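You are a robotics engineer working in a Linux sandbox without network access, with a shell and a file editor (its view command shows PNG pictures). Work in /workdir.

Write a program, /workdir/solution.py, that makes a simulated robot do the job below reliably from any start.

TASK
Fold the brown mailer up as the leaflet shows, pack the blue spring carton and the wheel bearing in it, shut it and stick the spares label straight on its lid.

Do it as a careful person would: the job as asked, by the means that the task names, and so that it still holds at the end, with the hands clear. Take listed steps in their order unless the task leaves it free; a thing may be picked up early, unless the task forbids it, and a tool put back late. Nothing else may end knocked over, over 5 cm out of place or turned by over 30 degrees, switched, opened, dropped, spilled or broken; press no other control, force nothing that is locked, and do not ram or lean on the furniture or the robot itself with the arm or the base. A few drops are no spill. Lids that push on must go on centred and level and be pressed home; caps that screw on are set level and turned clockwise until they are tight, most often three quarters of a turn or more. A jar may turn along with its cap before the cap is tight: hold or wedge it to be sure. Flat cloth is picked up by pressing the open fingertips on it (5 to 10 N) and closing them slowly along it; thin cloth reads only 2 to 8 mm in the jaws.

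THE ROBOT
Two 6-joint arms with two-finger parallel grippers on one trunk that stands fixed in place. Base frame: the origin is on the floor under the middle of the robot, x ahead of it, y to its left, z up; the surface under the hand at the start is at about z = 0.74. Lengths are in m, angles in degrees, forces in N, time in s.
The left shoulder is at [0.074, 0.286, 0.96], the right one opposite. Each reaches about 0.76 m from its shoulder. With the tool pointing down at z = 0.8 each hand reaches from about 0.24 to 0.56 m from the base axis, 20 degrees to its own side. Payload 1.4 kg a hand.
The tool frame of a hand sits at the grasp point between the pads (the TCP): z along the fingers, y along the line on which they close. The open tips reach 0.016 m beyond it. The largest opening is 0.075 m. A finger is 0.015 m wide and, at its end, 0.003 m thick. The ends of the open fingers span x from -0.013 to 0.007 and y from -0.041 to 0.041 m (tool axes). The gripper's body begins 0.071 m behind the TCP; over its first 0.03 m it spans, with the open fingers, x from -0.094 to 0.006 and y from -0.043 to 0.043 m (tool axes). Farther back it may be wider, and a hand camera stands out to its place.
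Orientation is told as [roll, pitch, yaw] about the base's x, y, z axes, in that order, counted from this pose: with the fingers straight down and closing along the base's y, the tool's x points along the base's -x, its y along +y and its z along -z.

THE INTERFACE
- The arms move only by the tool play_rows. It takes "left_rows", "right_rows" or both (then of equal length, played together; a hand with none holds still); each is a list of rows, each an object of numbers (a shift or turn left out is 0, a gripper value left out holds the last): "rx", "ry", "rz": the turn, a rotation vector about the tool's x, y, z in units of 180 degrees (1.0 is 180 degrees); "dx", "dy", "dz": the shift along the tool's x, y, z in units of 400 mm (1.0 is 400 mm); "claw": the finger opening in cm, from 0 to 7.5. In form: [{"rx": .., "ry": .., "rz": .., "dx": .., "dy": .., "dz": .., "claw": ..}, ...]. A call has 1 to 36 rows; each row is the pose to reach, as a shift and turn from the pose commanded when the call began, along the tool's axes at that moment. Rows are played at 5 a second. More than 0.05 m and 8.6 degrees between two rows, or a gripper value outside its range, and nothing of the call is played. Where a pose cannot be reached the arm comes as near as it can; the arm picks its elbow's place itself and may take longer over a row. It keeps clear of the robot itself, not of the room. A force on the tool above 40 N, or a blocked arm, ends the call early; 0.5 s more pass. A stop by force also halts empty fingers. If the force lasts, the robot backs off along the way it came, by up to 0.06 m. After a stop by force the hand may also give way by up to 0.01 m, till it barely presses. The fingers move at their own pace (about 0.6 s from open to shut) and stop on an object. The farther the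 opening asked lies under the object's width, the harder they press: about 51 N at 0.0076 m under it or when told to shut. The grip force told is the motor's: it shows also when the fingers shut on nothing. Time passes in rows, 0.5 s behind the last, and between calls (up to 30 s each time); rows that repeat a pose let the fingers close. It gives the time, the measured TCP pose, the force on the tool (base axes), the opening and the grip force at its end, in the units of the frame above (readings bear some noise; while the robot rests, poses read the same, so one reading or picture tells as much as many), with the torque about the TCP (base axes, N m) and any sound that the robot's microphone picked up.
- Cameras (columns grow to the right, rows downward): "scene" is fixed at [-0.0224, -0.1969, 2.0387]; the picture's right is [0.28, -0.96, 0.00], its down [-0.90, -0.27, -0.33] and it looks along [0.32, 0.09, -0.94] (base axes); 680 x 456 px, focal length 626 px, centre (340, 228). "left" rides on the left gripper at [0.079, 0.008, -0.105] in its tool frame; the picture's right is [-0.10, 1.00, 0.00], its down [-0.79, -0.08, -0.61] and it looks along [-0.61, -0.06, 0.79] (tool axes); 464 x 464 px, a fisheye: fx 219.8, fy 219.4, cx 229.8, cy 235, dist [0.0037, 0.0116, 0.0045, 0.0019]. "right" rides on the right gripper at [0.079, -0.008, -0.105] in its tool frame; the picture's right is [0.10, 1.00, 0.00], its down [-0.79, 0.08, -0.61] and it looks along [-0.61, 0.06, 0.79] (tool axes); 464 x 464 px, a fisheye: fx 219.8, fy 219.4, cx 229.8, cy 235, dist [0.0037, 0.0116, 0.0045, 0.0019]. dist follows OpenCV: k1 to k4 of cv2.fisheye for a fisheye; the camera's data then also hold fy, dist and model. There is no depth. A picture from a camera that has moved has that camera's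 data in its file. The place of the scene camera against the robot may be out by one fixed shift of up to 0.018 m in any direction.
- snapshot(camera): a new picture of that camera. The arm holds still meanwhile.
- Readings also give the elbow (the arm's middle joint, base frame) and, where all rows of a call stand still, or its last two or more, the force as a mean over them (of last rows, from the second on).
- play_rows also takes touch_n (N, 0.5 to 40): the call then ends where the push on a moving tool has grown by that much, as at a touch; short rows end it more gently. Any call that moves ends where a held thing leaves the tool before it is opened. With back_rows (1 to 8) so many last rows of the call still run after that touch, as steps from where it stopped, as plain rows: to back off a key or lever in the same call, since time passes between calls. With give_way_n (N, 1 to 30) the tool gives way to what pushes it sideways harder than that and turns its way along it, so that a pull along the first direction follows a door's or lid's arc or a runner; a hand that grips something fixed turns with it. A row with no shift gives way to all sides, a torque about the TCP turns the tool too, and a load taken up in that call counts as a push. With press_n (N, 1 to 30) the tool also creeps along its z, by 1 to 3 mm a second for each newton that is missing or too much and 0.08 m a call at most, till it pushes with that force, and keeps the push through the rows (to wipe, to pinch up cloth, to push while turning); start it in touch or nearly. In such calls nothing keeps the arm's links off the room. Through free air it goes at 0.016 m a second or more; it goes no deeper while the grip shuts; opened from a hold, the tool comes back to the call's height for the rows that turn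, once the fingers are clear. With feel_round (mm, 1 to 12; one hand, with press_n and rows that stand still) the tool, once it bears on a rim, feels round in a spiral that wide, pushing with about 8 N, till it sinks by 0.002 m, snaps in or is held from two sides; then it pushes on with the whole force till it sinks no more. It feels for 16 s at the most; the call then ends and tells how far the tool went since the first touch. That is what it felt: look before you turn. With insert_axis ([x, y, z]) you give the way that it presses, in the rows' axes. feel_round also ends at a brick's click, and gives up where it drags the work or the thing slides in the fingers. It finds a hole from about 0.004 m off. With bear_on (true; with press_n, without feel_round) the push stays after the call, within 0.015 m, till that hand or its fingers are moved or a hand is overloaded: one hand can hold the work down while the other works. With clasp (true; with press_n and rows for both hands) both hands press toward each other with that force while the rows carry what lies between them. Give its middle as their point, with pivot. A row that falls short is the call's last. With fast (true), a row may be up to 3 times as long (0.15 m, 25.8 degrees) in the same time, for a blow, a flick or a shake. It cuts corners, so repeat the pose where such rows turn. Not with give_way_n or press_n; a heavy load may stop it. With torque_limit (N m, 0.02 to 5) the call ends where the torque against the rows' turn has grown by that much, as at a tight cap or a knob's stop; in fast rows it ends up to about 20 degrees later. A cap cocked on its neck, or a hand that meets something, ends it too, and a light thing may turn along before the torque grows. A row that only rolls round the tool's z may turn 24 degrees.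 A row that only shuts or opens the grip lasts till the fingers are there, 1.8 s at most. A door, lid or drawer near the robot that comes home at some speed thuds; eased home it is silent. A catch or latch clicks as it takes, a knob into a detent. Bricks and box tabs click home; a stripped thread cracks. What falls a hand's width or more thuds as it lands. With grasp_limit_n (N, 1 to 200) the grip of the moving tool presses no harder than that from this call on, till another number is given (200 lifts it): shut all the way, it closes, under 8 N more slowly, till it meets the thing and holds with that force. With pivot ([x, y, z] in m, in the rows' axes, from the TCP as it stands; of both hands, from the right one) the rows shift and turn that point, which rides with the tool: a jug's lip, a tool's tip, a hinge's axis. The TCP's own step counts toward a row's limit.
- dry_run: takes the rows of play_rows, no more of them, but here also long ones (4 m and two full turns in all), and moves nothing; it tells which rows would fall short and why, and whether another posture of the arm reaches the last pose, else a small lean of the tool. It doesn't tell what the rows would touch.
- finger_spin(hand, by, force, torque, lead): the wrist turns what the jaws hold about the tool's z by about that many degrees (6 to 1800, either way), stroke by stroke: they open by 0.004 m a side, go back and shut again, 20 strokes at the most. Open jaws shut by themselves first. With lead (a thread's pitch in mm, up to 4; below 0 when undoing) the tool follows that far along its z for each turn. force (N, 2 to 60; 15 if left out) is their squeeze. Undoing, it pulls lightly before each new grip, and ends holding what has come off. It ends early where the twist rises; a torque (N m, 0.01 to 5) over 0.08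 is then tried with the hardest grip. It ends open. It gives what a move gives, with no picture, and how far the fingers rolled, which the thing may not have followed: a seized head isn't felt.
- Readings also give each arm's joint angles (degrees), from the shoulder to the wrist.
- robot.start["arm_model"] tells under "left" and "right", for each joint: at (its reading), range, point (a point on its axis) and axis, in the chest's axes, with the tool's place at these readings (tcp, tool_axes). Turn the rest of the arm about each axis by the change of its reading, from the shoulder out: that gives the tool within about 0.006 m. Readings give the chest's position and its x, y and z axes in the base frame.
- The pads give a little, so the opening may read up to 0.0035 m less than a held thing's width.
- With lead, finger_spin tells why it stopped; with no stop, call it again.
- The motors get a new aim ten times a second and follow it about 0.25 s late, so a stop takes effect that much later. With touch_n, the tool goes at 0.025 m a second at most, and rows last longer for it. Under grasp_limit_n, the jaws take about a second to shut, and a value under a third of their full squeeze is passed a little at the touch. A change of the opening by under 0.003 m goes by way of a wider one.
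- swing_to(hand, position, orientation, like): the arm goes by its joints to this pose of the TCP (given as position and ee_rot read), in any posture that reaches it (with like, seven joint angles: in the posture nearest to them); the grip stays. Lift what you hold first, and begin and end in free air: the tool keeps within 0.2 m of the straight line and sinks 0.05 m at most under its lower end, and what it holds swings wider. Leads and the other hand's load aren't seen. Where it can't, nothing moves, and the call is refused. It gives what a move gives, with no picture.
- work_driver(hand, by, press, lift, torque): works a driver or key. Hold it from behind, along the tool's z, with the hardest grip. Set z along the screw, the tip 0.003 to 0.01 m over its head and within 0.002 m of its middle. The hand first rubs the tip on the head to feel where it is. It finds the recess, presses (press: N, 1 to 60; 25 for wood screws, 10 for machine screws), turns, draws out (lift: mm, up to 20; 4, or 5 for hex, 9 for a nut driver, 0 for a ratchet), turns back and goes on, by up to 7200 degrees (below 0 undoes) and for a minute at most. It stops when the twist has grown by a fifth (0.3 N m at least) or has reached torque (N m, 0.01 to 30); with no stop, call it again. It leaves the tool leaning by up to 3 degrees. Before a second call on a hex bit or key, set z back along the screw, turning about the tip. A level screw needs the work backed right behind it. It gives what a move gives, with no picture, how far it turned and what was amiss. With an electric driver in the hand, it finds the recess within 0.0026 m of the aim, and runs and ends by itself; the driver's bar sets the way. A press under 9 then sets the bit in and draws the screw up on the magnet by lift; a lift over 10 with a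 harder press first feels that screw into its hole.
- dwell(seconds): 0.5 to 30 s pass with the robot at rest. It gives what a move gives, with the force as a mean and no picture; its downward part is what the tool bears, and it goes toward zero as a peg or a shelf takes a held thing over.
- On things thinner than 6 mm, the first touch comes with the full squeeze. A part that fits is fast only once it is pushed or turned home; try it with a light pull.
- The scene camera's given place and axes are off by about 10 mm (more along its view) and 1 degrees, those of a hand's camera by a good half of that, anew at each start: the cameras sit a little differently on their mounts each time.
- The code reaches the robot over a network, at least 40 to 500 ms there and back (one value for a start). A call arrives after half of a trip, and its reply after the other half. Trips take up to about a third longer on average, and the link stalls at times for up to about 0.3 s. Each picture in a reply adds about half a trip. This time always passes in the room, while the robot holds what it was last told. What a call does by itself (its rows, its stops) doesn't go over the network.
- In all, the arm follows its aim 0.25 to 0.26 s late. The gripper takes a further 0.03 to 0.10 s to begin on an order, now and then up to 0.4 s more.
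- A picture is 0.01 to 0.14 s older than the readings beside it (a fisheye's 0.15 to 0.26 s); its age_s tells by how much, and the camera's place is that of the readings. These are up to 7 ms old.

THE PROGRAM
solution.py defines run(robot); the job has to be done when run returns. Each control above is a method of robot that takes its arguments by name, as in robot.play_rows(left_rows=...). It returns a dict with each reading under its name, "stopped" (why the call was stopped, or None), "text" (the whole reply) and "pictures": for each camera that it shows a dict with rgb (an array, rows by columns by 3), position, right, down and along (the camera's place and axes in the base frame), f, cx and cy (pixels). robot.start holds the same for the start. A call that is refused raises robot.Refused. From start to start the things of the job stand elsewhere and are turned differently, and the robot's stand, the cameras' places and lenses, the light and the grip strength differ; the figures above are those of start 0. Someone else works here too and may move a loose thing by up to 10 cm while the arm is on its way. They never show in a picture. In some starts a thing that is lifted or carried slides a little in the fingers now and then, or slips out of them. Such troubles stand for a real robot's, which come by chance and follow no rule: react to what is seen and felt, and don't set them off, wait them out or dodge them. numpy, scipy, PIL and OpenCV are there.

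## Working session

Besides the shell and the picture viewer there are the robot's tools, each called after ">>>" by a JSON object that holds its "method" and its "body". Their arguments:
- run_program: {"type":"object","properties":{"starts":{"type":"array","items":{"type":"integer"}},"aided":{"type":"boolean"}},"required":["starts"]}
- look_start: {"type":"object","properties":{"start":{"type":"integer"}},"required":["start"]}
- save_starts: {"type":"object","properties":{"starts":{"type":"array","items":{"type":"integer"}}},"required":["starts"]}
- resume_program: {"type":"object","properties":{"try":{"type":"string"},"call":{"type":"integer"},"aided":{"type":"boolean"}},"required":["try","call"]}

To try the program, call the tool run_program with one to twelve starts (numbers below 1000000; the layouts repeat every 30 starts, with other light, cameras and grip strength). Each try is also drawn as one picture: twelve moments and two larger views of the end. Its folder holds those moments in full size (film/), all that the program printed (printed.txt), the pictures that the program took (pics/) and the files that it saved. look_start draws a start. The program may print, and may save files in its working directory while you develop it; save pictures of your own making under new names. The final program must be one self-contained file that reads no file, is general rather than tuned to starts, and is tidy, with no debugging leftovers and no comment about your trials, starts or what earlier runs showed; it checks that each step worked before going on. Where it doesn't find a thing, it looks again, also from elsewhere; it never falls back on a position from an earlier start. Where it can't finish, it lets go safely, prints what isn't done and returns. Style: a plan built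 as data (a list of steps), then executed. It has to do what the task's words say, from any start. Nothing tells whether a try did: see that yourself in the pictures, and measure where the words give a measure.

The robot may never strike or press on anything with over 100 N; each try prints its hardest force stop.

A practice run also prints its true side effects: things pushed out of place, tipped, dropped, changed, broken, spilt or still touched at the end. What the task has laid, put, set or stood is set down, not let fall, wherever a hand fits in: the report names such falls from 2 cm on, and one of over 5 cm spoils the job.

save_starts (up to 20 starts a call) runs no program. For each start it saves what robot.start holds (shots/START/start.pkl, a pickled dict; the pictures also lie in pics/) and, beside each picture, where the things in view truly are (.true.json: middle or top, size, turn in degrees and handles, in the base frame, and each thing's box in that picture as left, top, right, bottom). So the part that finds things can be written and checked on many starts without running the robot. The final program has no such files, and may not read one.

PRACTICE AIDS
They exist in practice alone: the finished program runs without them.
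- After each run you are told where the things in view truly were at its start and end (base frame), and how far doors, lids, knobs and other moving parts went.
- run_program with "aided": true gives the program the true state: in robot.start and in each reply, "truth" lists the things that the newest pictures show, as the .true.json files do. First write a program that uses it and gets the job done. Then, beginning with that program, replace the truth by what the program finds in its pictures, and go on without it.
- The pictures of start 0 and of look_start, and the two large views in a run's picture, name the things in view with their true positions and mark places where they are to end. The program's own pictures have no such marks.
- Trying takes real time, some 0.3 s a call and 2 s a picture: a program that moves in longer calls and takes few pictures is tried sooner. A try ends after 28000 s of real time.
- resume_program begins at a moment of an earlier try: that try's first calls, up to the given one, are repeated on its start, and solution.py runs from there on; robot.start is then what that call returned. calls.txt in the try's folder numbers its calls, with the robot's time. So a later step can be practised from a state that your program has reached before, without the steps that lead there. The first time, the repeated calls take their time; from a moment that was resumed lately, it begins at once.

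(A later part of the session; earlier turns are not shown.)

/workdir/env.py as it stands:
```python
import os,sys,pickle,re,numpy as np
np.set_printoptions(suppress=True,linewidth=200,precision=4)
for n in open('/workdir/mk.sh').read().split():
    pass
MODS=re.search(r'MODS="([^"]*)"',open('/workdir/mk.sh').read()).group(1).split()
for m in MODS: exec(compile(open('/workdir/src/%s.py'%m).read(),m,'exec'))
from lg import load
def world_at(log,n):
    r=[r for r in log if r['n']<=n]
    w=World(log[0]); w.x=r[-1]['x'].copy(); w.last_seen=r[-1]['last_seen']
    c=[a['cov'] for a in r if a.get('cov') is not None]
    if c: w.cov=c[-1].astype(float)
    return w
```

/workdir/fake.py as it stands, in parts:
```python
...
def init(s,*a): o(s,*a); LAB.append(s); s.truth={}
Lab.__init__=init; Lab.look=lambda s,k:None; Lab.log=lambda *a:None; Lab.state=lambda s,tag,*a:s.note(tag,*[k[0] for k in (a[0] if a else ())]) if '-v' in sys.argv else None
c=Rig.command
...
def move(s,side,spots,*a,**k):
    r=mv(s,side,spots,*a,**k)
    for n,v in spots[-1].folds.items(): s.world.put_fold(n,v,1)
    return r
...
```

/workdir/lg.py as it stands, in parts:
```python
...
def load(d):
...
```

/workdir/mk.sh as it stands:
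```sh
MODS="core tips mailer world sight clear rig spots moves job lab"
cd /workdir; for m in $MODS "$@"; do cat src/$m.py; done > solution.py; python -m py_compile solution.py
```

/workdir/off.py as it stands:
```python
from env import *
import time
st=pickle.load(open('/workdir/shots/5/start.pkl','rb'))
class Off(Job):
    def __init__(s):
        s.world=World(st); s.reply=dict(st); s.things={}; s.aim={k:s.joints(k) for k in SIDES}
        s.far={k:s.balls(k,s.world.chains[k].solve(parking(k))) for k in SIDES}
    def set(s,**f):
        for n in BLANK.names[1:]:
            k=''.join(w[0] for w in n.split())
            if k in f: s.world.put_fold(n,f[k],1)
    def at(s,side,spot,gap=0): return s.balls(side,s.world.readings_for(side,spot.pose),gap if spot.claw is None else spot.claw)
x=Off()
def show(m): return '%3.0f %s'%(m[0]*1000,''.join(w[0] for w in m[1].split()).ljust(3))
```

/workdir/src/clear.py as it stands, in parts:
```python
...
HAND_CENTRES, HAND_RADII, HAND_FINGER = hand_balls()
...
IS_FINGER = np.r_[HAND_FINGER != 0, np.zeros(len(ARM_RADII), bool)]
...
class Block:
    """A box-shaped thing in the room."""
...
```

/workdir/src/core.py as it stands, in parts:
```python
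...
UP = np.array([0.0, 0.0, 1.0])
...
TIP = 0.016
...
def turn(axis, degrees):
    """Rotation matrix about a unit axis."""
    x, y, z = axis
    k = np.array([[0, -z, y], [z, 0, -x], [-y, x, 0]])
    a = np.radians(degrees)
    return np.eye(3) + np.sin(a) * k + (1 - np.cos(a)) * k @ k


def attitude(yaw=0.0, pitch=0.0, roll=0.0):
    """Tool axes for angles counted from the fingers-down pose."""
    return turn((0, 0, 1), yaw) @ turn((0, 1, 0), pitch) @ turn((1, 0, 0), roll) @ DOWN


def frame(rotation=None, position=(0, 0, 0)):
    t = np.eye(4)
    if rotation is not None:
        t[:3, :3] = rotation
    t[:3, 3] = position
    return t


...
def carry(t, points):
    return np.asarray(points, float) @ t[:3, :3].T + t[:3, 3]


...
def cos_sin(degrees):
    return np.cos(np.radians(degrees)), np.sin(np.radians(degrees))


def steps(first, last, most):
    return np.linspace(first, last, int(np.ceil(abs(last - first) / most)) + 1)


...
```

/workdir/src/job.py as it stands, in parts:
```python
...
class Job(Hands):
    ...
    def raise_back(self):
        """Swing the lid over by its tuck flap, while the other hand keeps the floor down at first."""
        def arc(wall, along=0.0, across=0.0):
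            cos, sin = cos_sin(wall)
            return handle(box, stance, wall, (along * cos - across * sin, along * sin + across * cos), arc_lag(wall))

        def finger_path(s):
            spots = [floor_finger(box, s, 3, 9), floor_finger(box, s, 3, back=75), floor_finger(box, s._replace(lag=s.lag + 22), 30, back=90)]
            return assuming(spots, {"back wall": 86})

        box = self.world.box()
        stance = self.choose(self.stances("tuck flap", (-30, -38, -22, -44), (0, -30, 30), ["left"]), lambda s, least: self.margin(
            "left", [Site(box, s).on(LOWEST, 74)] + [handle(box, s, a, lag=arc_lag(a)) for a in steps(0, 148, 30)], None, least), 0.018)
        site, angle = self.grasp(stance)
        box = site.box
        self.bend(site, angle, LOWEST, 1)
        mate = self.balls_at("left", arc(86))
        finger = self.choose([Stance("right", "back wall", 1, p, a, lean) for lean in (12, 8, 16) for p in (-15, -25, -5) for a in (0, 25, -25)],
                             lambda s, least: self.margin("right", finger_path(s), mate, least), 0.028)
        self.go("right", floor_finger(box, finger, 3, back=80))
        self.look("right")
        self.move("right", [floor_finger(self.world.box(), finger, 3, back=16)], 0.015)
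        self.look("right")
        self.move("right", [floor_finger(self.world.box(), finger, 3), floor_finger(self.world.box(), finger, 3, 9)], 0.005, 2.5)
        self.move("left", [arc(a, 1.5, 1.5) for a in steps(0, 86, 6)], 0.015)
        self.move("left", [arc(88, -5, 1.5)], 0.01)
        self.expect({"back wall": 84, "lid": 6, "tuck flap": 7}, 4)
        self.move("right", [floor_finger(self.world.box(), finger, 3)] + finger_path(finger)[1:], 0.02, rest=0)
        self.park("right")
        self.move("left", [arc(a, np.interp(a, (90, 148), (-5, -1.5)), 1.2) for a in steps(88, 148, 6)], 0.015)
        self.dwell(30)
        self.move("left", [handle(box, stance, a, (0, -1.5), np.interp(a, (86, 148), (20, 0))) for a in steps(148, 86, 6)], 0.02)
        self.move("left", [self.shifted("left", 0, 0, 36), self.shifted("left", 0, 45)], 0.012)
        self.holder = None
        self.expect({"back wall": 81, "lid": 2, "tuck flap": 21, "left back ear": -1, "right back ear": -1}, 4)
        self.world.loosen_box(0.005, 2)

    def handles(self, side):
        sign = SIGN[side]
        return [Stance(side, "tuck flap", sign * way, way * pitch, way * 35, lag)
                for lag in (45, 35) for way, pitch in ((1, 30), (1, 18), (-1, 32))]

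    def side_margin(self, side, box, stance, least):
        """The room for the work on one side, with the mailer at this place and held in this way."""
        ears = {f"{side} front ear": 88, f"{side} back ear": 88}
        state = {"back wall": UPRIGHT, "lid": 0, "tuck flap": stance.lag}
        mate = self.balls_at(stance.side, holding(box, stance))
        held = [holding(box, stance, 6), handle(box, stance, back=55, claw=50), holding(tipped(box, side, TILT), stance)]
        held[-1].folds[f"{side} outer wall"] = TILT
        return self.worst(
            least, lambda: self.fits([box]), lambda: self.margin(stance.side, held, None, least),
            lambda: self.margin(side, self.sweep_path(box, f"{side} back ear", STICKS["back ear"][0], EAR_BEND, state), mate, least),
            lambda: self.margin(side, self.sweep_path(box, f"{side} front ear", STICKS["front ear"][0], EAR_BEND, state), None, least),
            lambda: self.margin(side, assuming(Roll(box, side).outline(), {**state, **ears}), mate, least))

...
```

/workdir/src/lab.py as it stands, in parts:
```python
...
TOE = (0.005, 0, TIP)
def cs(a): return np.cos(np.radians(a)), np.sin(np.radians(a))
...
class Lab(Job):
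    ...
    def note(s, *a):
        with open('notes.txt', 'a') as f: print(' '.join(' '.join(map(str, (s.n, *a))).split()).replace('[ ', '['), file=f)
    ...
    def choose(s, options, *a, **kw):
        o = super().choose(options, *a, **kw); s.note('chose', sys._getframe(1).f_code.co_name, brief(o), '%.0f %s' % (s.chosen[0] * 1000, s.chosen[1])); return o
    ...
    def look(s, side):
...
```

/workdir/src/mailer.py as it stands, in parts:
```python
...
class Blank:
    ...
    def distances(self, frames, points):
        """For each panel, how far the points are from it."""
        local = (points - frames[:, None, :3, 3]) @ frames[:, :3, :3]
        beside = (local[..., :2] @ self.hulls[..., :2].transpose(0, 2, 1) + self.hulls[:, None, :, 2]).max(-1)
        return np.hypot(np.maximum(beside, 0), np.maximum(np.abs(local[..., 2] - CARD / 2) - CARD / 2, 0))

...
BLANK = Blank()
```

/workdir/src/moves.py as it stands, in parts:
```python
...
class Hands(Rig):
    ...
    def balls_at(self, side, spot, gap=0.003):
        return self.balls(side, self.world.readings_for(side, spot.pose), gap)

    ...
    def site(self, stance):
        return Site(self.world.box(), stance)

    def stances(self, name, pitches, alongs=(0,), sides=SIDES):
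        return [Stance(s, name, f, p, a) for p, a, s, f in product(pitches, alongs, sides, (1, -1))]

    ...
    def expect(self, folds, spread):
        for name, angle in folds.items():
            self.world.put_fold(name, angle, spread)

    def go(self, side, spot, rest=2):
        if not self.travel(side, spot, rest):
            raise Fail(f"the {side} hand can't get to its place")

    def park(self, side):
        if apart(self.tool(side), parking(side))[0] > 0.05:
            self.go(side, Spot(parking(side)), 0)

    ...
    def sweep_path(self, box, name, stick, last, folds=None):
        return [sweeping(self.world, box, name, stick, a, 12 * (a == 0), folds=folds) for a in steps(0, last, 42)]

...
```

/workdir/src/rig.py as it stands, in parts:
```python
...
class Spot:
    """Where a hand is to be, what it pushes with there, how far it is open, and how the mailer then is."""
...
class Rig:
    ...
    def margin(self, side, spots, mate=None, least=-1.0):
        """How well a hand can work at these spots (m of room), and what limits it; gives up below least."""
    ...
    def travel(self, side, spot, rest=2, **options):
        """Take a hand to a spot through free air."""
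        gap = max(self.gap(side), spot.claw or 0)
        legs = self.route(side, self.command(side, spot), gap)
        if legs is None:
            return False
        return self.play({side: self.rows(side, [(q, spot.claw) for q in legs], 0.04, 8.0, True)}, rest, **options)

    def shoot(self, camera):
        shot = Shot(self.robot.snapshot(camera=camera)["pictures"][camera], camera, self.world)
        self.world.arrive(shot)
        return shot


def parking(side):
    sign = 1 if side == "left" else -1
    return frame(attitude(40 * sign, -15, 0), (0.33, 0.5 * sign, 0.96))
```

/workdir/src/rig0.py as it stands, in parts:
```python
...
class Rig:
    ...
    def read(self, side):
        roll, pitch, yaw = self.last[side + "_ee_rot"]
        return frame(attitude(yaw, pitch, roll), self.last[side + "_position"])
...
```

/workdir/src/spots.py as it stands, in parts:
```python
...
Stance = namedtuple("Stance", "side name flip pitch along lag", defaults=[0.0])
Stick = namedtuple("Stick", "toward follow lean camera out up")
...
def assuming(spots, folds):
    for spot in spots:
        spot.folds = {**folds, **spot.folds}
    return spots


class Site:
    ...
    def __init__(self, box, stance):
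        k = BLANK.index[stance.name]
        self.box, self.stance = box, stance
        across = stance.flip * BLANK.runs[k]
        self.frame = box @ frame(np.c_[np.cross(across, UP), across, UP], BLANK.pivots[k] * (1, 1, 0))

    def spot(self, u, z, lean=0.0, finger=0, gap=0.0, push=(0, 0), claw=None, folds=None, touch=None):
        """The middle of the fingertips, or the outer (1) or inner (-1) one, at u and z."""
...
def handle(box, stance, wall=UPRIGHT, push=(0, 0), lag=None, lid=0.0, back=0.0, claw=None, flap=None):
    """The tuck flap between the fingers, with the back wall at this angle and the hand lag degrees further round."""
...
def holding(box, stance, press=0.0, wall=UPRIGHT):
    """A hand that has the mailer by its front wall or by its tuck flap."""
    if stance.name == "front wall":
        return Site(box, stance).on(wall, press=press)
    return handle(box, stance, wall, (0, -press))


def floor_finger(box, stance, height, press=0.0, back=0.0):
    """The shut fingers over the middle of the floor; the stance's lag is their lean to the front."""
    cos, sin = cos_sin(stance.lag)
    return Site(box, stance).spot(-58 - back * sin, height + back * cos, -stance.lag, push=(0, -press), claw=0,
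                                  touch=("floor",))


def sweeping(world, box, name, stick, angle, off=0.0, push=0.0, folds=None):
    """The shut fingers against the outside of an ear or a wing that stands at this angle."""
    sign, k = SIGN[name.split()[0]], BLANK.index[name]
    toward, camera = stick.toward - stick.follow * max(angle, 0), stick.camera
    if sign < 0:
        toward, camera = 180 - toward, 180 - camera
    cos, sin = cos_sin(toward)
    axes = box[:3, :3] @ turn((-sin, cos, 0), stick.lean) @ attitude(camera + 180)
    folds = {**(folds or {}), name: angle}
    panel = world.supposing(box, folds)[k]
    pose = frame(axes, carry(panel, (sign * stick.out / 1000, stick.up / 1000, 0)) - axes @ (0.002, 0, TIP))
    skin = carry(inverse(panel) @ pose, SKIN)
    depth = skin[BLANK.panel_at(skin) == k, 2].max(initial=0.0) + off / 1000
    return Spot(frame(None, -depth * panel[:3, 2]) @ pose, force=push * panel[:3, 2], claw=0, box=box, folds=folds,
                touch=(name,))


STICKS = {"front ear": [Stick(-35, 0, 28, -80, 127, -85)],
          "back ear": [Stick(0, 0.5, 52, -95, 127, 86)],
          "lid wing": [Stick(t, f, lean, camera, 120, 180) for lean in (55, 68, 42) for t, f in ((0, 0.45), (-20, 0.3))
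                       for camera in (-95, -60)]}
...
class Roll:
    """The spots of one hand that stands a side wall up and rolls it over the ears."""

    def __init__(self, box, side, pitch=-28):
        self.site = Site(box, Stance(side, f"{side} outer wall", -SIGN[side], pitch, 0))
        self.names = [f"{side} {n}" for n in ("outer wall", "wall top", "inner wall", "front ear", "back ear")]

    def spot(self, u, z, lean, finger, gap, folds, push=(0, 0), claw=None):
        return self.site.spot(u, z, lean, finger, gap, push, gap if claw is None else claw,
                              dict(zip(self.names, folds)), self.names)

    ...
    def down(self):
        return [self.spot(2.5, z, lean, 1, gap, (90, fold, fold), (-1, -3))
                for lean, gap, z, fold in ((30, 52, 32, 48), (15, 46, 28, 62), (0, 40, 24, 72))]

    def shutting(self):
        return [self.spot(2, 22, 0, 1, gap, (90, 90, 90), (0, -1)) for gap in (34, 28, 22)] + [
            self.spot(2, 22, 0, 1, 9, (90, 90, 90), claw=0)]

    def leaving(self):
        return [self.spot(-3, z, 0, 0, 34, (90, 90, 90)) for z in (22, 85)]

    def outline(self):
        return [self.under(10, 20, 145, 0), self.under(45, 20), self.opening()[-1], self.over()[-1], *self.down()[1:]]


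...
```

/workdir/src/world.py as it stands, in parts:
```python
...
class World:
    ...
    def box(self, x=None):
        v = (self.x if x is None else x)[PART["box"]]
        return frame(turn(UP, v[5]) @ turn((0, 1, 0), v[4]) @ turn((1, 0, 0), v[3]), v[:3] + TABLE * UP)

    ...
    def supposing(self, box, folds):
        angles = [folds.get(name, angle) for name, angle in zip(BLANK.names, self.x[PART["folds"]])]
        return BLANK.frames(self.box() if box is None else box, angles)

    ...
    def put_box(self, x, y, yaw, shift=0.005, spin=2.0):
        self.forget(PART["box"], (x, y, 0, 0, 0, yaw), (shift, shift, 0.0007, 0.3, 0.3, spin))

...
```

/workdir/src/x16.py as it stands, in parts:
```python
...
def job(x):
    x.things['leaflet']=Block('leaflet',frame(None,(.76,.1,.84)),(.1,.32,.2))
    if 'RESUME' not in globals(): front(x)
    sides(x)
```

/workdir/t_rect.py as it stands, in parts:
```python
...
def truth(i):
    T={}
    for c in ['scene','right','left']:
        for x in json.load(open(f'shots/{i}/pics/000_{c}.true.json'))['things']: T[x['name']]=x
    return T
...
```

```bash
cd /workdir; cat > t_d.py <<'E'
from off import *
def near(side,sp,gap=0.003):
    c,r=x.balls_at(side,sp,sp.claw if sp.claw is not None else gap); P=x.world.supposing(sp.box,sp.folds); d=BLANK.distances(P,c)-r; d[:,IS_FINGER]+=.012
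    i=BLANK.index['tuck flap']; j=d[i].argmin(); return '%.0f'%(d[i,j]*1000),(HAND_CENTRES[j]*1000).round().tolist() if j<len(HAND_CENTRES) else 'arm%d'%(j-len(HAND_CENTRES))
x.world.put_box(.44,.16,-92); x.set(fw=88,bw=88,tf=40,rfe=88,rbe=88); box=x.world.box()
for p in (-28,-33,-38):
    ro=Roll(box,'right',p)
    print(p,[near('right',s) for s in ro.down()[1:]+ro.shutting()[-1:]+ro.leaving()],[show(x.margin('right',[s])) for s in ro.outline()])
x.world.put_box(.40,.14,-20); x.set(fw=88,bw=86,tf=7,rfe=-8,rbe=0); box=x.world.box()
st=Stance('left','tuck flap',1,-38,0); mate=x.balls_at('left',handle(box,st,86,lag=7))
for fl in (1,-1):
 for lean in (8,14,20):
  for p in (0,-15,-28):
    s=Stance('right','back wall',fl,p,0,lean)
    print(fl,lean,p,[show(x.margin('right',[sp],mate)) for sp in (floor_finger(box,s,3,9),floor_finger(box,s,3,back=75),floor_finger(box,s._replace(lag=s.lag+22),30,back=90))])
E
python t_d.py
```

```text
-28 [('13', [-82.0, 45.0, -80.0]), ('7', 'arm0'), ('6', 'arm0'), ('6', 'arm0'), ('-12', [-82.0, 45.0, -80.0])] [' 64 t  ', ' 51 riw', ' 48 rlw', ' 24 rlw', ' 13 tf ', '  7 tf ']
-33 [('21', [-82.0, 45.0, -80.0]), ('23', 'arm0'), ('23', 'arm0'), ('23', 'arm0'), ('-4', [-82.0, 45.0, -80.0])] [' 57 j3 ', ' 48 riw', ' 51 riw', ' 34 rlw', ' 21 tf ', ' 23 tf ']
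-38 [('29', [-82.0, 45.0, -80.0]), ('39', [-82.0, 15.0, -80.0]), ('39', 'arm0'), ('39', 'arm0'), ('7', [-82.0, 45.0, -80.0])] [' 49 j3 ', ' 44 riw', ' 48 riw', ' 42 fw ', ' 29 tf ', ' 30 rwt']
1 8 0 [' -0 j3 ', ' -7 oa ', ' 59 fw ']
1 8 -15 ['-14 oa ', '-41 oa ', ' 51 oa ']
1 8 -28 ['-17 oa ', '-47 oa ', ' 47 oa ']
1 14 0 [' 14 fw ', '  8 oa ', ' 53 fw ']
1 14 -15 ['  5 oa ', '-12 oa ', ' 53 fw ']
1 14 -28 [' -5 oa ', '-28 oa ', ' 53 fw ']
1 20 0 [' 12 fw ', ' 31 oa ', ' 47 fw ']
1 20 -15 [' 11 fw ', ' 10 oa ', ' 47 fw ']
1 20 -28 ['  6 fw ', ' -2 oa ', ' 47 fw ']
-1 8 0 ['-18 oa ', '-48 oa ', ' 26 j6 ']
-1 8 -15 ['-12 oa ', '-41 oa ', ' 11 j6 ']
-1 8 -28 [' -0 j3 ', '-10 j4 ', ' -8 j6 ']
-1 14 0 [' -6 oa ', '-30 oa ', ' 26 j6 ']
-1 14 -15 ['  6 oa ', '-16 oa ', ' 10 j6 ']
-1 14 -28 ['  2 j6 ', ' -0 j6 ', '-10 j6 ']
-1 20 0 [' 11 oa ', ' -4 oa ', ' 27 j6 ']
-1 20 -15 [' 11 fw ', ' 13 j6 ', ' 10 j6 ']
-1 20 -28 ['  0 j6 ', ' -3 j6 ', '-11 j6 ']
```

```bash
cd /workdir; python - <<'E'
p='/workdir/src/spots.py'; s=open(p).read()
a=s.index('def floor_finger'); b=s.index('def sweeping')
s=s[:a]+'''def floor_finger(box, yaw, pitch, height, press=0.0):
    """The shut fingers over the middle of the floor, pointing down and toward the lid."""
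    axes, point = attitude(90 + yaw, pitch), np.array([0.004, 0, TIP])
    pose = box @ frame(axes, np.array([0, -0.006, height / 1000]) - axes @ point)
    return Spot(pose, point, -press * UP, 0.0, box, None, ("floor",))


'''+s[b:]
s=s.replace("def __init__(self, box, side, pitch=-28)","def __init__(self, box, side, pitch=-34)")
s=s.replace('''        return [self.spot(-3, z, 0, 0, 34, (90, 90, 90)) for z in (22, 85)]''','''        spots = [self.spot(-3, z, 0, 0, 34, (90, 90, 90)) for z in (22, 80)]
        spots[1].pose = frame(None, -0.035 * self.site.box[:3, 1]) @ spots[1].pose
        return spots''')
open(p,'w').write(s)
E
cat > t_d.py <<'E'
from off import *
x.world.put_box(.40,.14,-20); x.set(fw=88,bw=82,tf=7,rfe=-8,rbe=0); box=x.world.box()
st=Stance('left','tuck flap',1,-38,0); mate=x.balls_at('left',handle(box,st,82,lag=7))
for yaw in (0,-20,15):
  for p in (-15,-22,-30):
    sp=[floor_finger(box,yaw,p,3,9),floor_finger(box,yaw,p,40),floor_finger(box,yaw,p,75)]
    for k,d in ((1,.018),(2,.04)): sp[k].pose=frame(None,-d*box[:3,1])@sp[k].pose
    print(yaw,p,[show(x.margin('right',[s],mate)) for s in sp])
E
python t_d.py
```

```text
0 -15 ['-21 oa ', '-15 oa ', '-11 oa ']
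0 -22 ['  3 oa ', '  5 oa ', '  6 oa ']
0 -30 [' 21 fw ', ' 28 oa ', ' 29 fw ']
-20 -15 ['-21 oa ', '-15 oa ', '-11 oa ']
-20 -22 [' -0 oa ', '  2 oa ', '  2 oa ']
-20 -30 [' 19 fw ', ' 18 oa ', ' 24 oa ']
15 -15 ['-20 oa ', '-15 oa ', '-11 oa ']
15 -22 ['  3 oa ', '  5 oa ', '  9 oa ']
15 -30 [' 19 fw ', ' 28 fw ', ' 29 fw ']
```

```bash
cd /workdir; python - <<'E'
p='/workdir/src/spots.py'; s=open(p).read()
s=s.replace("pose = box @ frame(axes, np.array([0, -0.006, height / 1000]) - axes @ point)","pose = box @ frame(axes, np.array([0, -6 - 0.45 * max(height - 16, 0), height]) / 1000 - axes @ point)")
open(p,'w').write(s)
p='/workdir/src/job.py'; s=open(p).read()
a=s.index('        def finger_path(s):'); b=s.index('        box = self.world.box()\n        stance = self.choose(self.stances("tuck flap"')
s=s[:a]+'''        def finger(height, press=0.0):
            return floor_finger(self.world.box(), *slant, height, press)

'''+s[b:]
a=s.index('        mate = self.balls_at("left", arc(86))'); b=s.index('        self.park("right")\n        self.move("left", [arc(a, np')
s=s[:a]+'''        mate = self.balls_at("left", arc(82))
        slant = self.choose(product((0, 12, -12), (-30, -34, -26)), lambda s, least: self.margin("right", assuming(
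            [floor_finger(box, *s, 3, 9), floor_finger(box, *s, 80)], {"back wall": 82}), mate, least), 0.018)
        self.go("right", finger(80))
        self.look("right")
        self.move("right", [finger(16)], 0.015)
        self.look("right")
        self.move("right", [finger(3), finger(3, 9)], 0.005, 2.5)
        self.move("left", [arc(a, 1.5, 1.5) for a in steps(0, 82, 6)], 0.015)
        self.move("left", [arc(85, -6, 1.5)], 0.01)
        self.expect({"back wall": 81, "lid": 6, "tuck flap": 7}, 4)
        self.move("right", [finger(3), finger(16), finger(80)], 0.02, rest=0)
'''+s[b:]
s=s.replace('[arc(a, np.interp(a, (90, 148), (-5, -1.5)), 1.2) for a in steps(88, 148, 6)]','[arc(a, np.interp(a, (90, 148), (-5.5, -1.5)), 1.2) for a in steps(88, 148, 6)]')
s=s.replace("Roll(box, side).outline()","Roll(box, side).outline()")
open(p,'w').write(s)
E
sh mk.sh x16; python fake.py 5 | tail -12
```

```text
9 chose away (180 -15 60) 46 bearing
13 False
17 chose pick_up (left tuck flap 1 -5 0 0.0) 36 softness
29 chose front (left tuck flap 1 -35 0 0.0) 14 joint 3
34 chose pick_up (left front wall -1 -15 -35 0.0) 13 trunk
46 chose raise_front (left front wall -1 -25 0 0.0) 25 back wall
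53 chose raise_back (left tuck flap 1 -38 0 0.0) 25 joint 5
57 chose raise_back (0 -34) 16 front wall
68 chose place_for ((0.41 0.19 -84) (left tuck flap -1 30 35 45)) 11 right lid wing
113 LATCH True
113 FAIL the right hand can't get to its place
 sim s ~ 296 calls 113
```

```bash
cd /workdir; python - <<'E'
p='/workdir/src/spots.py'; s=open(p).read()
s=s.replace('''        spots = [self.spot(-3, z, 0, 0, 34, (90, 90, 90)) for z in (22, 80)]
        spots[1].pose = frame(None, -0.035 * self.site.box[:3, 1]) @ spots[1].pose
        return spots''','''        spots = [self.spot(u, z, lean, 0, 34, (90, 90, 90)) for u, z, lean in ((-3, 22, 0), (-3, 78, 0), (45, 100, 20))]
        for spot in spots[1:]:
            spot.pose = frame(None, -0.03 * self.site.box[:3, 1]) @ spot.pose
        return spots''')
open(p,'w').write(s)
E
cat > t_d.py <<'E'
from off import *
x.world.put_box(.44,.16,-92); x.set(fw=88,bw=88,tf=45,rfe=88,rbe=0); box=x.world.box()
st=x.handles('left')[0]; mate=x.balls_at('left',holding(box,st))
print(st,[show(x.margin('right',[s],mate)) for s in x.sweep_path(box,'right back ear',STICKS['back ear'][0],167)])
x.set(rbe=88); ro=Roll(box,'right')
print([show(x.margin('right',[s],mate)) for s in ro.outline()+ro.leaving()])
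for stick in (Stick(0,.5,52,-95,127,86),Stick(-8,.45,52,-95,127,86),Stick(-15,.4,52,-95,127,86),Stick(-10,.45,55,-95,127,84),Stick(-20,.35,52,-95,127,84)):
  for wall in (88,94): print(stick,wall,[show(x.margin('right',[sweeping(x.world,box,'right back ear',stick,a,12*(a==0),folds={'back wall':wall})],mate)) for a in (0,20,40,60,90,130,167)])
E
python t_d.py
```

```text
Stance(side='left', name='tuck flap', flip=-1, pitch=30, along=35, lag=45) [' 38 rlw', ' 30 rlw', ' 16 rlw', ' 17 rfe', ' 21 bw ']
[' 56 j3 ', ' 47 riw', ' 50 riw', ' 36 rlw', ' 20 tf ', ' 21 oa ', ' 23 tf ', '  5 oa ', ' 64 fw ']
Stick(toward=0, follow=0.5, lean=52, camera=-95, out=127, up=86) 88 [' 38 rlw', ' 32 rlw', ' 30 rlw', ' 23 rlw', ' 20 rlw', ' 18 rfe', ' 21 bw ']
Stick(toward=0, follow=0.5, lean=52, camera=-95, out=127, up=86) 94 [' 44 rlw', ' 31 rlw', ' 27 rlw', ' 18 rlw', '  8 rlw', ' 14 rfe', ' 10 tf ']
Stick(toward=-8, follow=0.45, lean=52, camera=-95, out=127, up=86) 88 [' 33 rlw', ' 32 rlw', ' 29 rlw', ' 20 rlw', ' 25 rfe', ' 18 rfe', ' 21 tf ']
Stick(toward=-8, follow=0.45, lean=52, camera=-95, out=127, up=86) 94 [' 37 rlw', ' 30 rlw', ' 26 rlw', ' 18 rlw', ' 13 rlw', ' 14 rfe', ' 10 tf ']
Stick(toward=-15, follow=0.4, lean=52, camera=-95, out=127, up=86) 88 [' 29 rlw', ' 31 rlw', ' 27 rlw', ' 19 rlw', ' 24 rfe', ' 18 rfe', ' 20 tf ']
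Stick(toward=-15, follow=0.4, lean=52, camera=-95, out=127, up=86) 94 [' 31 rlw', ' 30 rlw', ' 25 rlw', ' 16 rlw', ' 16 rlw', ' 14 rfe', '  9 tf ']
Stick(toward=-10, follow=0.45, lean=55, camera=-95, out=127, up=84) 88 [' 37 rlw', ' 37 rlw', ' 33 rlw', ' 26 rlw', ' 23 rfe', ' 14 rfe', ' 19 rfe']
Stick(toward=-10, follow=0.45, lean=55, camera=-95, out=127, up=84) 94 [' 39 rlw', ' 35 rlw', ' 32 rlw', ' 23 rlw', ' 19 rlw', ' 10 rfe', ' 17 tf ']
Stick(toward=-20, follow=0.35, lean=52, camera=-95, out=127, up=84) 88 [' 26 rlw', ' 30 rlw', ' 27 rlw', ' 19 rlw', ' 23 rfe', ' 17 rfe', ' 20 tf ']
Stick(toward=-20, follow=0.35, lean=52, camera=-95, out=127, up=84) 94 [' 27 rlw', ' 28 rlw', ' 23 rlw', ' 14 rlw', ' 15 rlw', ' 12 rfe', '  9 tf ']
```

```bash
cd /workdir; python - <<'E'
p='/workdir/src/spots.py'; s=open(p).read()
s=s.replace('''((-3, 22, 0), (-3, 78, 0), (45, 100, 20))]
        for spot in spots[1:]:
            spot.pose = frame(None, -0.03 * self.site.box[:3, 1]) @ spot.pose''','''((-3, 22, 0), (0, 68, 6), (45, 100, 20))]
        for spot, forward in zip(spots, (0, 0.018, 0.03)):
            spot.pose = frame(None, -forward * self.site.box[:3, 1]) @ spot.pose''')
s=s.replace("Stick(0, 0.5, 52, -95, 127, 86)","Stick(-8, 0.45, 53, -95, 127, 85)")
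open(p,'w').write(s)
E
sh mk.sh x16; python fake.py 5 | tail -7; python - <<'E'
import json,glob,cv2,numpy as np
ims=[]
for s in (5,22,12,18):
    for a in glob.glob('/workdir/shots/%d/**/*.true.json'%s,recursive=True):
        j=json.load(open(a)); j=j if isinstance(j,list) else j.get('things',j)
        for t in j:
            if s==5 and ('label' in t['name'] or 'feeder' in t['name']) : print(a[-22:],t)
    for c in ('right',):
        f=glob.glob('/workdir/shots/%d/**/*%s.png'%(s,c),recursive=True)[0]; ims.append(cv2.imread(f))
cv2.imwrite('/workdir/v/a.png',np.vstack([np.hstack(ims[:2]),np.hstack(ims[2:])]))
E
```

```text
53 chose raise_back (left tuck flap 1 -38 0 0.0) 25 joint 5
57 chose raise_back (0 -34) 16 front wall
68 chose place_for ((0.41 0.19 -84) (left tuck flap -1 30 35 45)) 11 right lid wing
114 LATCH True
115 chose place_for ((0.44 -0.02 -76) (right tuck flap 1 30 35 45)) 11 left lid wing
160 LATCH True
 sim s ~ 418 calls 164
cs/000_scene.true.json {'name': 'spares label', 'centre': [0.414, -0.232, 0.815], 'size': [0.06, 0.09, 0.0], 'yaw': -107.0, 'tilt': 0, 'foot_top_z': [0.814, 0.816]}
cs/000_scene.true.json {'name': 'label feeder', 'centre': [0.45, -0.243, 0.777], 'size': [0.12, 0.118, 0.075], 'yaw': -107.0, 'tilt': 0, 'foot_top_z': [0.74, 0.815]}
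cs/000_right.true.json {'name': 'spares label', 'centre': [0.414, -0.232, 0.815], 'size': [0.06, 0.09, 0.0], 'yaw': -107.0, 'tilt': 0, 'foot_top_z': [0.814, 0.816], 'box': [137, 207, 170, 249]}
cs/000_right.true.json {'name': 'label feeder', 'centre': [0.45, -0.243, 0.777], 'size': [0.12, 0.118, 0.075], 'yaw': -107.0, 'tilt': 0, 'foot_top_z': [0.74, 0.815], 'box': [124, 198, 194, 276]}
ics/000_left.true.json {'name': 'spares label', 'centre': [0.414, -0.232, 0.815], 'size': [0.06, 0.09, 0.0], 'yaw': -107.0, 'tilt': 0, 'foot_top_z': [0.814, 0.816], 'box': [-13, 244, 10, 270]}
ics/000_left.true.json {'name': 'label feeder', 'centre': [0.45, -0.243, 0.777], 'size': [0.12, 0.118, 0.075], 'yaw': -107.0, 'tilt': 0, 'foot_top_z': [0.74, 0.815], 'box': [-14, 236, 35, 284]}
```

View /workdir/v/a.png

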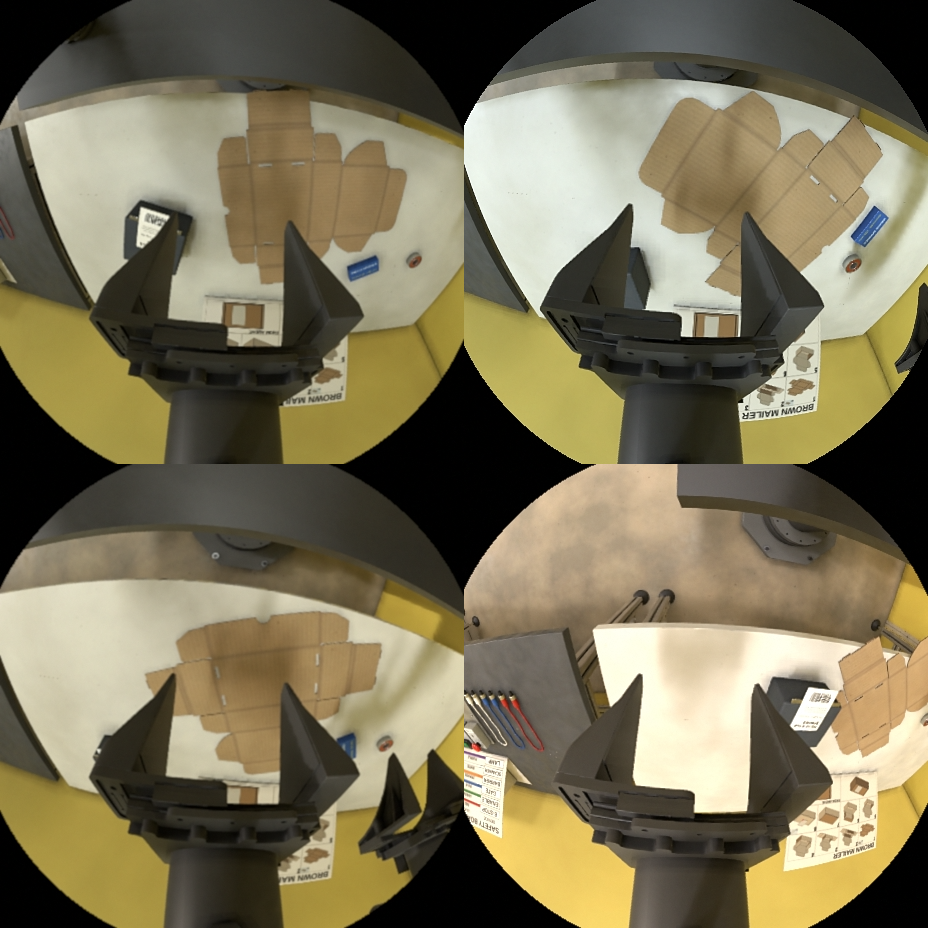

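```bash
cd /workdir; cat >> src/spots.py <<'E'


class Tab(Site):
    """Spots at the free end of the label: u outward from that end and z over the label, in mm."""

    def __init__(self, label, stance):
        self.box, self.stance = None, stance
        across = np.array([0.0, -stance.flip, 0.0])
        self.frame = label @ frame(np.c_[np.cross(across, UP), across, UP], (0, -LABEL[1] / 2, 0))
E
sed -i 's/^ITEMS = .*/&\nLABEL = (0.06, 0.09)/' src/spots.py
cat >> off.py <<'E'
import json,glob
def truths(s):
    T={}
    for a in glob.glob('/workdir/shots/%d/**/*.true.json'%s,recursive=True):
        j=json.load(open(a)); j=j if isinstance(j,list) else j.get('things',j)
        for t in j: T[t['name']]=t
    return T
E
cat > t_d.py <<'E'
from off import *
x.world.put_box(.44,.3,-90); x.set(fw=88,bw=88,row=90,rwt=90,riw=90)
for s in range(30):
    t=truths(s)['spares label']; P=frame(turn(UP,t['yaw']),t['centre']); x.things={'feeder':Block('feeder',P@frame(None,(0,.038,-.0375)),(.12,.118,.075))}
    o=[]
    for lean in (75,60,45,30):
        b=max((x.margin('right',[Tab(P,Stance('right','label',f,p,0)).spot(u,z,lean,claw=24) for u,z in ((25,25*cos_sin(lean)[0]),(0,0))]),f,p) for f in (1,-1) for p in (0,-15,15))
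        b0=max((x.margin('right',[Tab(P,Stance('right','label',f,p,0)).spot(u,z,lean,claw=24) for u,z in ((25,25*cos_sin(lean)[0]),(0,0))]),f,p) for f in (1,-1) for p in (0,))
        o.append('%s(%d)f%d p%d'%(show(b[0]),b0[0][0]*1000,*b[1:]))
    if s%2==0 or s in (9,17,27,19): print(s,np.round(t['centre'][:2],2),round(t['yaw']),*o)
E
python t_d.py
```

```text
0 [ 0.43 -0.4 ] -70  16 j5 (16)f-1 p0  21 f  (21)f-1 p0  18 f  (17)f-1 p0  14 f  (13)f-1 p0
2 [ 0.58 -0.4 ] -110  23 f  (13)f1 p15  21 f  (21)f-1 p0  18 f  (17)f-1 p0  14 f  (13)f-1 p0
4 [ 0.38 -0.36] -53   9 t  (0)f-1 p15  20 t  (19)f-1 p0  18 f  (17)f-1 p0  14 f  (13)f-1 p0
6 [ 0.39 -0.39] -65  -3 t  (-12)f-1 p15  20 f  (18)f-1 p15  18 f  (17)f-1 p0  14 f  (13)f-1 p0
8 [ 0.56 -0.33] -93   6 j4 (-11)f-1 p15  21 f  (21)f-1 p0  18 f  (17)f-1 p0  14 f  (13)f-1 p0
9 [ 0.29 -0.42] -98 -79 t  (-89)f-1 p15 -61 t  (-71)f-1 p15 -35 t  (-48)f-1 p15 -10 t  (-24)f-1 p15
10 [ 0.56 -0.42] -81  25 f  (24)f-1 p0  21 f  (21)f1 p0  18 f  (17)f-1 p0  14 f  (13)f-1 p0
12 [ 0.58 -0.24] -82  16 j4 (-1)f-1 p15  21 f  (21)f-1 p0  18 f  (17)f-1 p0  14 f  (13)f-1 p0
14 [ 0.35 -0.35] -118 -28 t  (-162)f1 p15   5 t  (-20)f1 p15  16 f  (-5)f1 p15  14 f  (13)f1 p0
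16 [ 0.38 -0.37] -108 -197 j4 (-204)f1 p-15 -17 j3 (-43)f1 p15   2 j3 (-18)f1 p15  13 f  (10)f1 p15
17 [ 0.32 -0.32] -96 -126 t  (-153)f-1 p-15 -33 j3 (-109)f1 p15 -18 j3 (-74)f1 p15   3 j3 (-33)f1 p15
18 [ 0.42 -0.22] -93   2 t  (-269)f1 p15  20 f  (-5)f1 p15  16 f  (14)f1 p15  14 f  (13)f-1 p0
19 [ 0.55 -0.45] -101  22 j4 (0)f-1 p15  21 f  (21)f-1 p0  18 f  (17)f-1 p0  14 f  (13)f-1 p0
20 [ 0.48 -0.23] -106  19 j4 (18)f1 p0  21 f  (21)f1 p0  17 f  (17)f1 p0  14 f  (13)f1 p0
22 [ 0.5  -0.16] -80  12 j4 (-338)f1 p15  20 f  (17)f1 p15  18 f  (17)f-1 p0  14 f  (13)f-1 p0
24 [ 0.48 -0.43] -51  16 j5 (6)f-1 p-15  21 f  (21)f-1 p0  18 f  (17)f-1 p0  14 f  (13)f-1 p0
26 [ 0.4  -0.39] -125  11 j5 (-15)f1 p15  20 f  (-2)f1 p15  16 f  (15)f1 p15  14 f  (13)f1 p0
27 [ 0.64 -0.2 ] -68  25 f  (24)f-1 p0  21 f  (21)f-1 p0  18 f  (17)f-1 p0  14 f  (13)f-1 p0
28 [ 0.62 -0.2 ] -113  25 f  (24)f1 p0  21 f  (21)f1 p0  17 f  (17)f1 p0  14 f  (13)f1 p0
```

```bash
cd /workdir; cat > t_d.py <<'E'
from off import *
x.world.put_box(.44,.3,-90); x.set(fw=88,bw=88,row=90,rwt=90,riw=90)
for s in (5,9,14,16,17,23,25,29):
    t=truths(s)['spares label']; P=frame(turn(UP,t['yaw']),t['centre']); x.things={'feeder':Block('feeder',P@frame(None,(0,.038,-.0375)),(.12,.118,.075))}
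    o=[]
    for lean in (75,60,50,35):
        b=sorted(((x.margin('right',[Tab(P,Stance('right','label',f,p,0)).spot(u,z,lean,claw=24) for u,z in ((25,25*cos_sin(lean)[0]),(0,0))]),f,p) for f in (1,-1) for p in (0,-15,15,-30,30,-45,45,-60,60)),key=lambda b:-min(b[0][0],.012)+abs(b[2])*1e-6)[0]
        o.append('%sf%d p%d'%(show(b[0]),*b[1:]))
    print(s,np.round(t['centre'][:2],2),round(t['yaw']),*o)
E
python t_d.py
cat > src/x17.py <<'E'
def lt(x,tag):
    t=x.truth.get('spares label')
    if t: x.note(tag,{k:v for k,v in t.items() if k not in('name','box','size')})
def label_test(x,lean,pitch):
    x.strict=0; x.park(L)
    t=x.truth['spares label']; P=frame(turn(UP,t['yaw']),t['centre'])
    x.go(R,Spot(frame(attitude(20,-20),(.38,-.12,.86)))); x.look(R); x.go(R,Spot(frame(attitude(-20,-25,30),(.42,-.13,.88)))); x.look(R)
    c,s=cs(lean)
    def way(f): T=Tab(P,Stance(R,'label',f,pitch,0)); return [T.spot(u,z,lean,claw=30) for u,z in ((25,25*c),(0,0))]
    f=x.choose((-1,1),lambda f,l:x.margin(R,way(f),None,l),least=-1); T=Tab(P,Stance(R,'label',f,pitch,0))
    x.go(R,way(f)[0]); x.look(R)
    x.go(L,Spot(frame(attitude(0,0,-25)@turn(UP,90),(.40,.02,.90)),claw=0))
    def pics(tag): x.shoot(R); x.shoot(L); lt(x,tag)
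    x.move(R,[T.spot(5,3,lean),T.spot(-11,0,lean)],.006,rest=2,tag='in'); pics('in')
    x.move(R,[T.spot(-11,0,lean,claw=0)],rest=5,grasp_limit_n=200,tag='shut'); pics('shut')
    x.move(R,[T.spot(0,12,lean),T.spot(15,30,lean)],.006,rest=2,tag='pull'); pics('pull')
    x.move(R,[T.spot(30,70,lean)],.01,rest=2,tag='pull2'); pics('pull2')
    G=frame(turn(UP,-70),(.44,.0,.7435)); T2=Tab(G,T.stance)
    x.go(L,Spot(frame(attitude(0,0,-35)@turn(UP,90),(.43,.13,.84)),claw=0))
    x.go(R,T2.spot(-11,90,lean)); pics('over'); x.shoot('scene')
    for z in (50,25,8):
        x.move(R,[T2.spot(-11,z,min(lean,52))],.006,rest=2,tag='z%d'%z); pics('z%d'%z)
    def stick(v,z,f=0):
        A=G[:3,:3]@attitude(0,-25); return Spot(frame(A,carry(G,(0,v/1000,z/1000))-A@TOE),TOE,(0,0,-f),0)
    x.go(L,stick(20,50)); x.move(L,[stick(20,10)],.012); x.move(L,[stick(20,0),stick(20,0,6)],.004,rest=3,tag='press'); pics('press')
    x.move(R,[T2.spot(-11,12,52,claw=16)],rest=4,tag='open'); pics('open')
    x.move(R,[T2.spot(5,12,52),T2.spot(30,20,52)],.005,rest=2,tag='away'); pics('away')
    x.move(R,[T2.spot(50,70,52)],.02); x.park(R)
    x.move(L,[stick(20,12),stick(-5,12),stick(-5,0),stick(-5,0,5),stick(-40,0,5),stick(-40,0),stick(-40,30)],.005,tag='wipe'); pics('wiped'); x.park(L)
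side_job=job
def job(x):
    if V<3: x.feed=V<2; return side_job(x)
    label_test(x,*[(60,0),(35,15),(60,45)][V-3])
E
sh mk.sh x16 x17; python fake.py 95 | tail; python fake.py 155 | tail -5
```

```text
5 [ 0.41 -0.23] -107   6 j5 f1 p15  17 j3 f1 p0  19 f  f1 p0  15 f  f1 p0
9 [ 0.29 -0.42] -98 -37 t  f1 p60  -5 t  f1 p60   5 f  f1 p60  -0 f  f1 p60
14 [ 0.35 -0.35] -118  10 j4 f-1 p-60  17 t  f1 p30  17 f  f1 p15  14 f  f1 p15
16 [ 0.38 -0.37] -108   6 j5 f1 p60  17 j3 f1 p30  16 f  f1 p30  14 f  f1 p15
17 [ 0.32 -0.32] -96 -31 t  f1 p60  -2 t  f1 p60   9 t  f1 p45  11 f  f1 p45
23 [ 0.35 -0.26] -73  -0 t  f1 p-60  16 t  f-1 p45  16 f  f-1 p30  14 f  f-1 p15
25 [ 0.46 -0.33] -58  19 j5 f-1 p0  21 f  f-1 p0  19 f  f-1 p0  15 f  f-1 p0
29 [ 0.44 -0.38] -115  10 j3 f1 p15  18 j3 f1 p15  17 f  f1 p15  15 f  f1 p0Traceback (most recent call last):
  File "/workdir/fake.py", line 51, in <module>
    rb=Robot(); G['run'](rb); print(open('notes.txt').read() if os.path.exists('notes.txt') else '', 'sim s ~',round(rb.t),'calls',LAB[0].n)
                ~~~~~~~~^^^^
  File "solution", line 1549, in run
  File "solution", line 1605, in job
  File "solution", line 1578, in label_test
KeyError: 'spares label'
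Traceback (most recent call last):
  File "/workdir/fake.py", line 51, in <module>
    rb=Robot(); G['run'](rb); print(open('notes.txt').read() if os.path.exists('notes.txt') else '', 'sim s ~',round(rb.t),'calls',LAB[0].n)
                ~~~~~~~~^^^^
  File "solution", line 1549, in run
  File "solution", line 1605, in job
  File "solution", line 1578, in label_test
KeyError: 'spares label'
```

```bash
cd /workdir; sed -i "s/t=x.truth\['spares label'\]; P=/t=[t for t in x.first['truth'] if t['name']=='spares label'][0]; P=/" src/x17.py; sed -i "s/^Lab.__init__=init; /Lab.__init__=init; Lab.shoot=lambda s,k:None; /" fake.py; sh mk.sh x16 x17; for s in 95 125 155; do python fake.py $s | tail -6; done
```

```text
3 chose label_test 1 17 joint 3
20 FAIL the right hand can't get to its place
 sim s ~ 51 calls 20
7 TIGHT r -15 other arm label_test
8 TIGHT r -13 other arm label_test
15 TIGHT l -21 other arm label_test
16 TIGHT l -17 other arm label_test
20 FAIL the right hand can't get to its place
 sim s ~ 52 calls 20
5 TIGHT r -48 other arm label_test
6 TIGHT r -48 other arm label_test
7 TIGHT r -48 other arm label_test
8 TIGHT r -61 other arm label_test
10 FAIL the right hand can't get to its place
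 sim s ~ 28 calls 10
```

```bash
cd /workdir; python - <<'E'
p='/workdir/src/x17.py'; s=open(p).read()
s=s.replace("x.go(L,Spot(frame(attitude(0,0,-25)@turn(UP,90),(.40,.02,.90)),claw=0))","x.travel(L,Spot(frame(attitude(-85,-50),(.42,-.04 if pitch<30 else .06,.84)),claw=.074))")
s=s.replace("x.go(L,Spot(frame(attitude(0,0,-35)@turn(UP,90),(.43,.13,.84)),claw=0))","x.go(L,Spot(frame(attitude(-75,-45),(.44,.10,.79)),claw=.074))")
s=s.replace("A=G[:3,:3]@attitude(0,-25);","A=attitude(-75,-38);")
s=s.replace("x.move(R,[T2.spot(50,70,52)],.02); x.park(R)","x.move(R,[T2.spot(50,70,52),T2.spot(50,130,40)],.02); x.travel(R,Spot(parking(R)))")
s=s.replace("(60,45)][V-3]","(60,-30)][V-3]")
open(p,'w').write(s)
E
sh mk.sh x16 x17; for s in 95 125 155; do python fake.py $s | tail -6; done
```

```text
3 chose label_test 1 17 joint 3
 sim s ~ 72 calls 24
12 TIGHT r -17 other arm label_test
13 TIGHT r -15 other arm label_test
15 TIGHT l -19 other arm label_test
16 TIGHT l -18 other arm label_test
20 TIGHT l -29 other arm label_test
 sim s ~ 68 calls 23
7 TIGHT r -31 joint 3 label_test
8 TIGHT r -27 joint 3 label_test
12 TIGHT r -8 feeder label_test
13 TIGHT r -8 feeder label_test
17 TIGHT r -8 feeder label_test
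 sim s ~ 74 calls 24
```

```bash
cd /workdir; sed -i 's/(60,-30)\]\[V-3\]/(55,40)][V-3]/; s/G=frame(turn(UP,-70)/G=frame(turn(UP,-65+1.3*pitch)/' src/x17.py; sh mk.sh x16 x17; for s in 95 125 155; do python fake.py $s | tail -6; done
```

```text
3 chose label_test 1 17 joint 3
 sim s ~ 72 calls 24
5 TIGHT r -36 other arm label_test
6 TIGHT r -36 other arm label_test
7 TIGHT r -27 other arm label_test
15 TIGHT l -8 other arm label_test
16 TIGHT l -10 other arm label_test
 sim s ~ 73 calls 24
7 TIGHT r -4 other arm label_test
8 TIGHT r -8 other arm label_test
13 TIGHT r -13 table label_test
17 TIGHT r -9 table label_test
18 TIGHT r -9 table label_test
 sim s ~ 75 calls 24
```

```bash
cd /workdir; sed -i 's/(.42,-.04 if pitch<30 else .06,.84)/(.42,[-.04,.02,.08][V-3],.84)/; s/(55,40)\]\[V-3\]/(48,35)][V-3]/' src/x17.py; sh mk.sh x16 x17; for s in 125 155; do python fake.py $s | tail -6; done
```

```text
3 chose label_test 1 13 feeder
15 TIGHT l -8 other arm label_test
16 TIGHT l -10 other arm label_test
 sim s ~ 73 calls 24
3 chose label_test 1 15 feeder
13 TIGHT r -2 table label_test
17 TIGHT r -2 table label_test
18 TIGHT r -2 table label_test
 sim s ~ 74 calls 24
```

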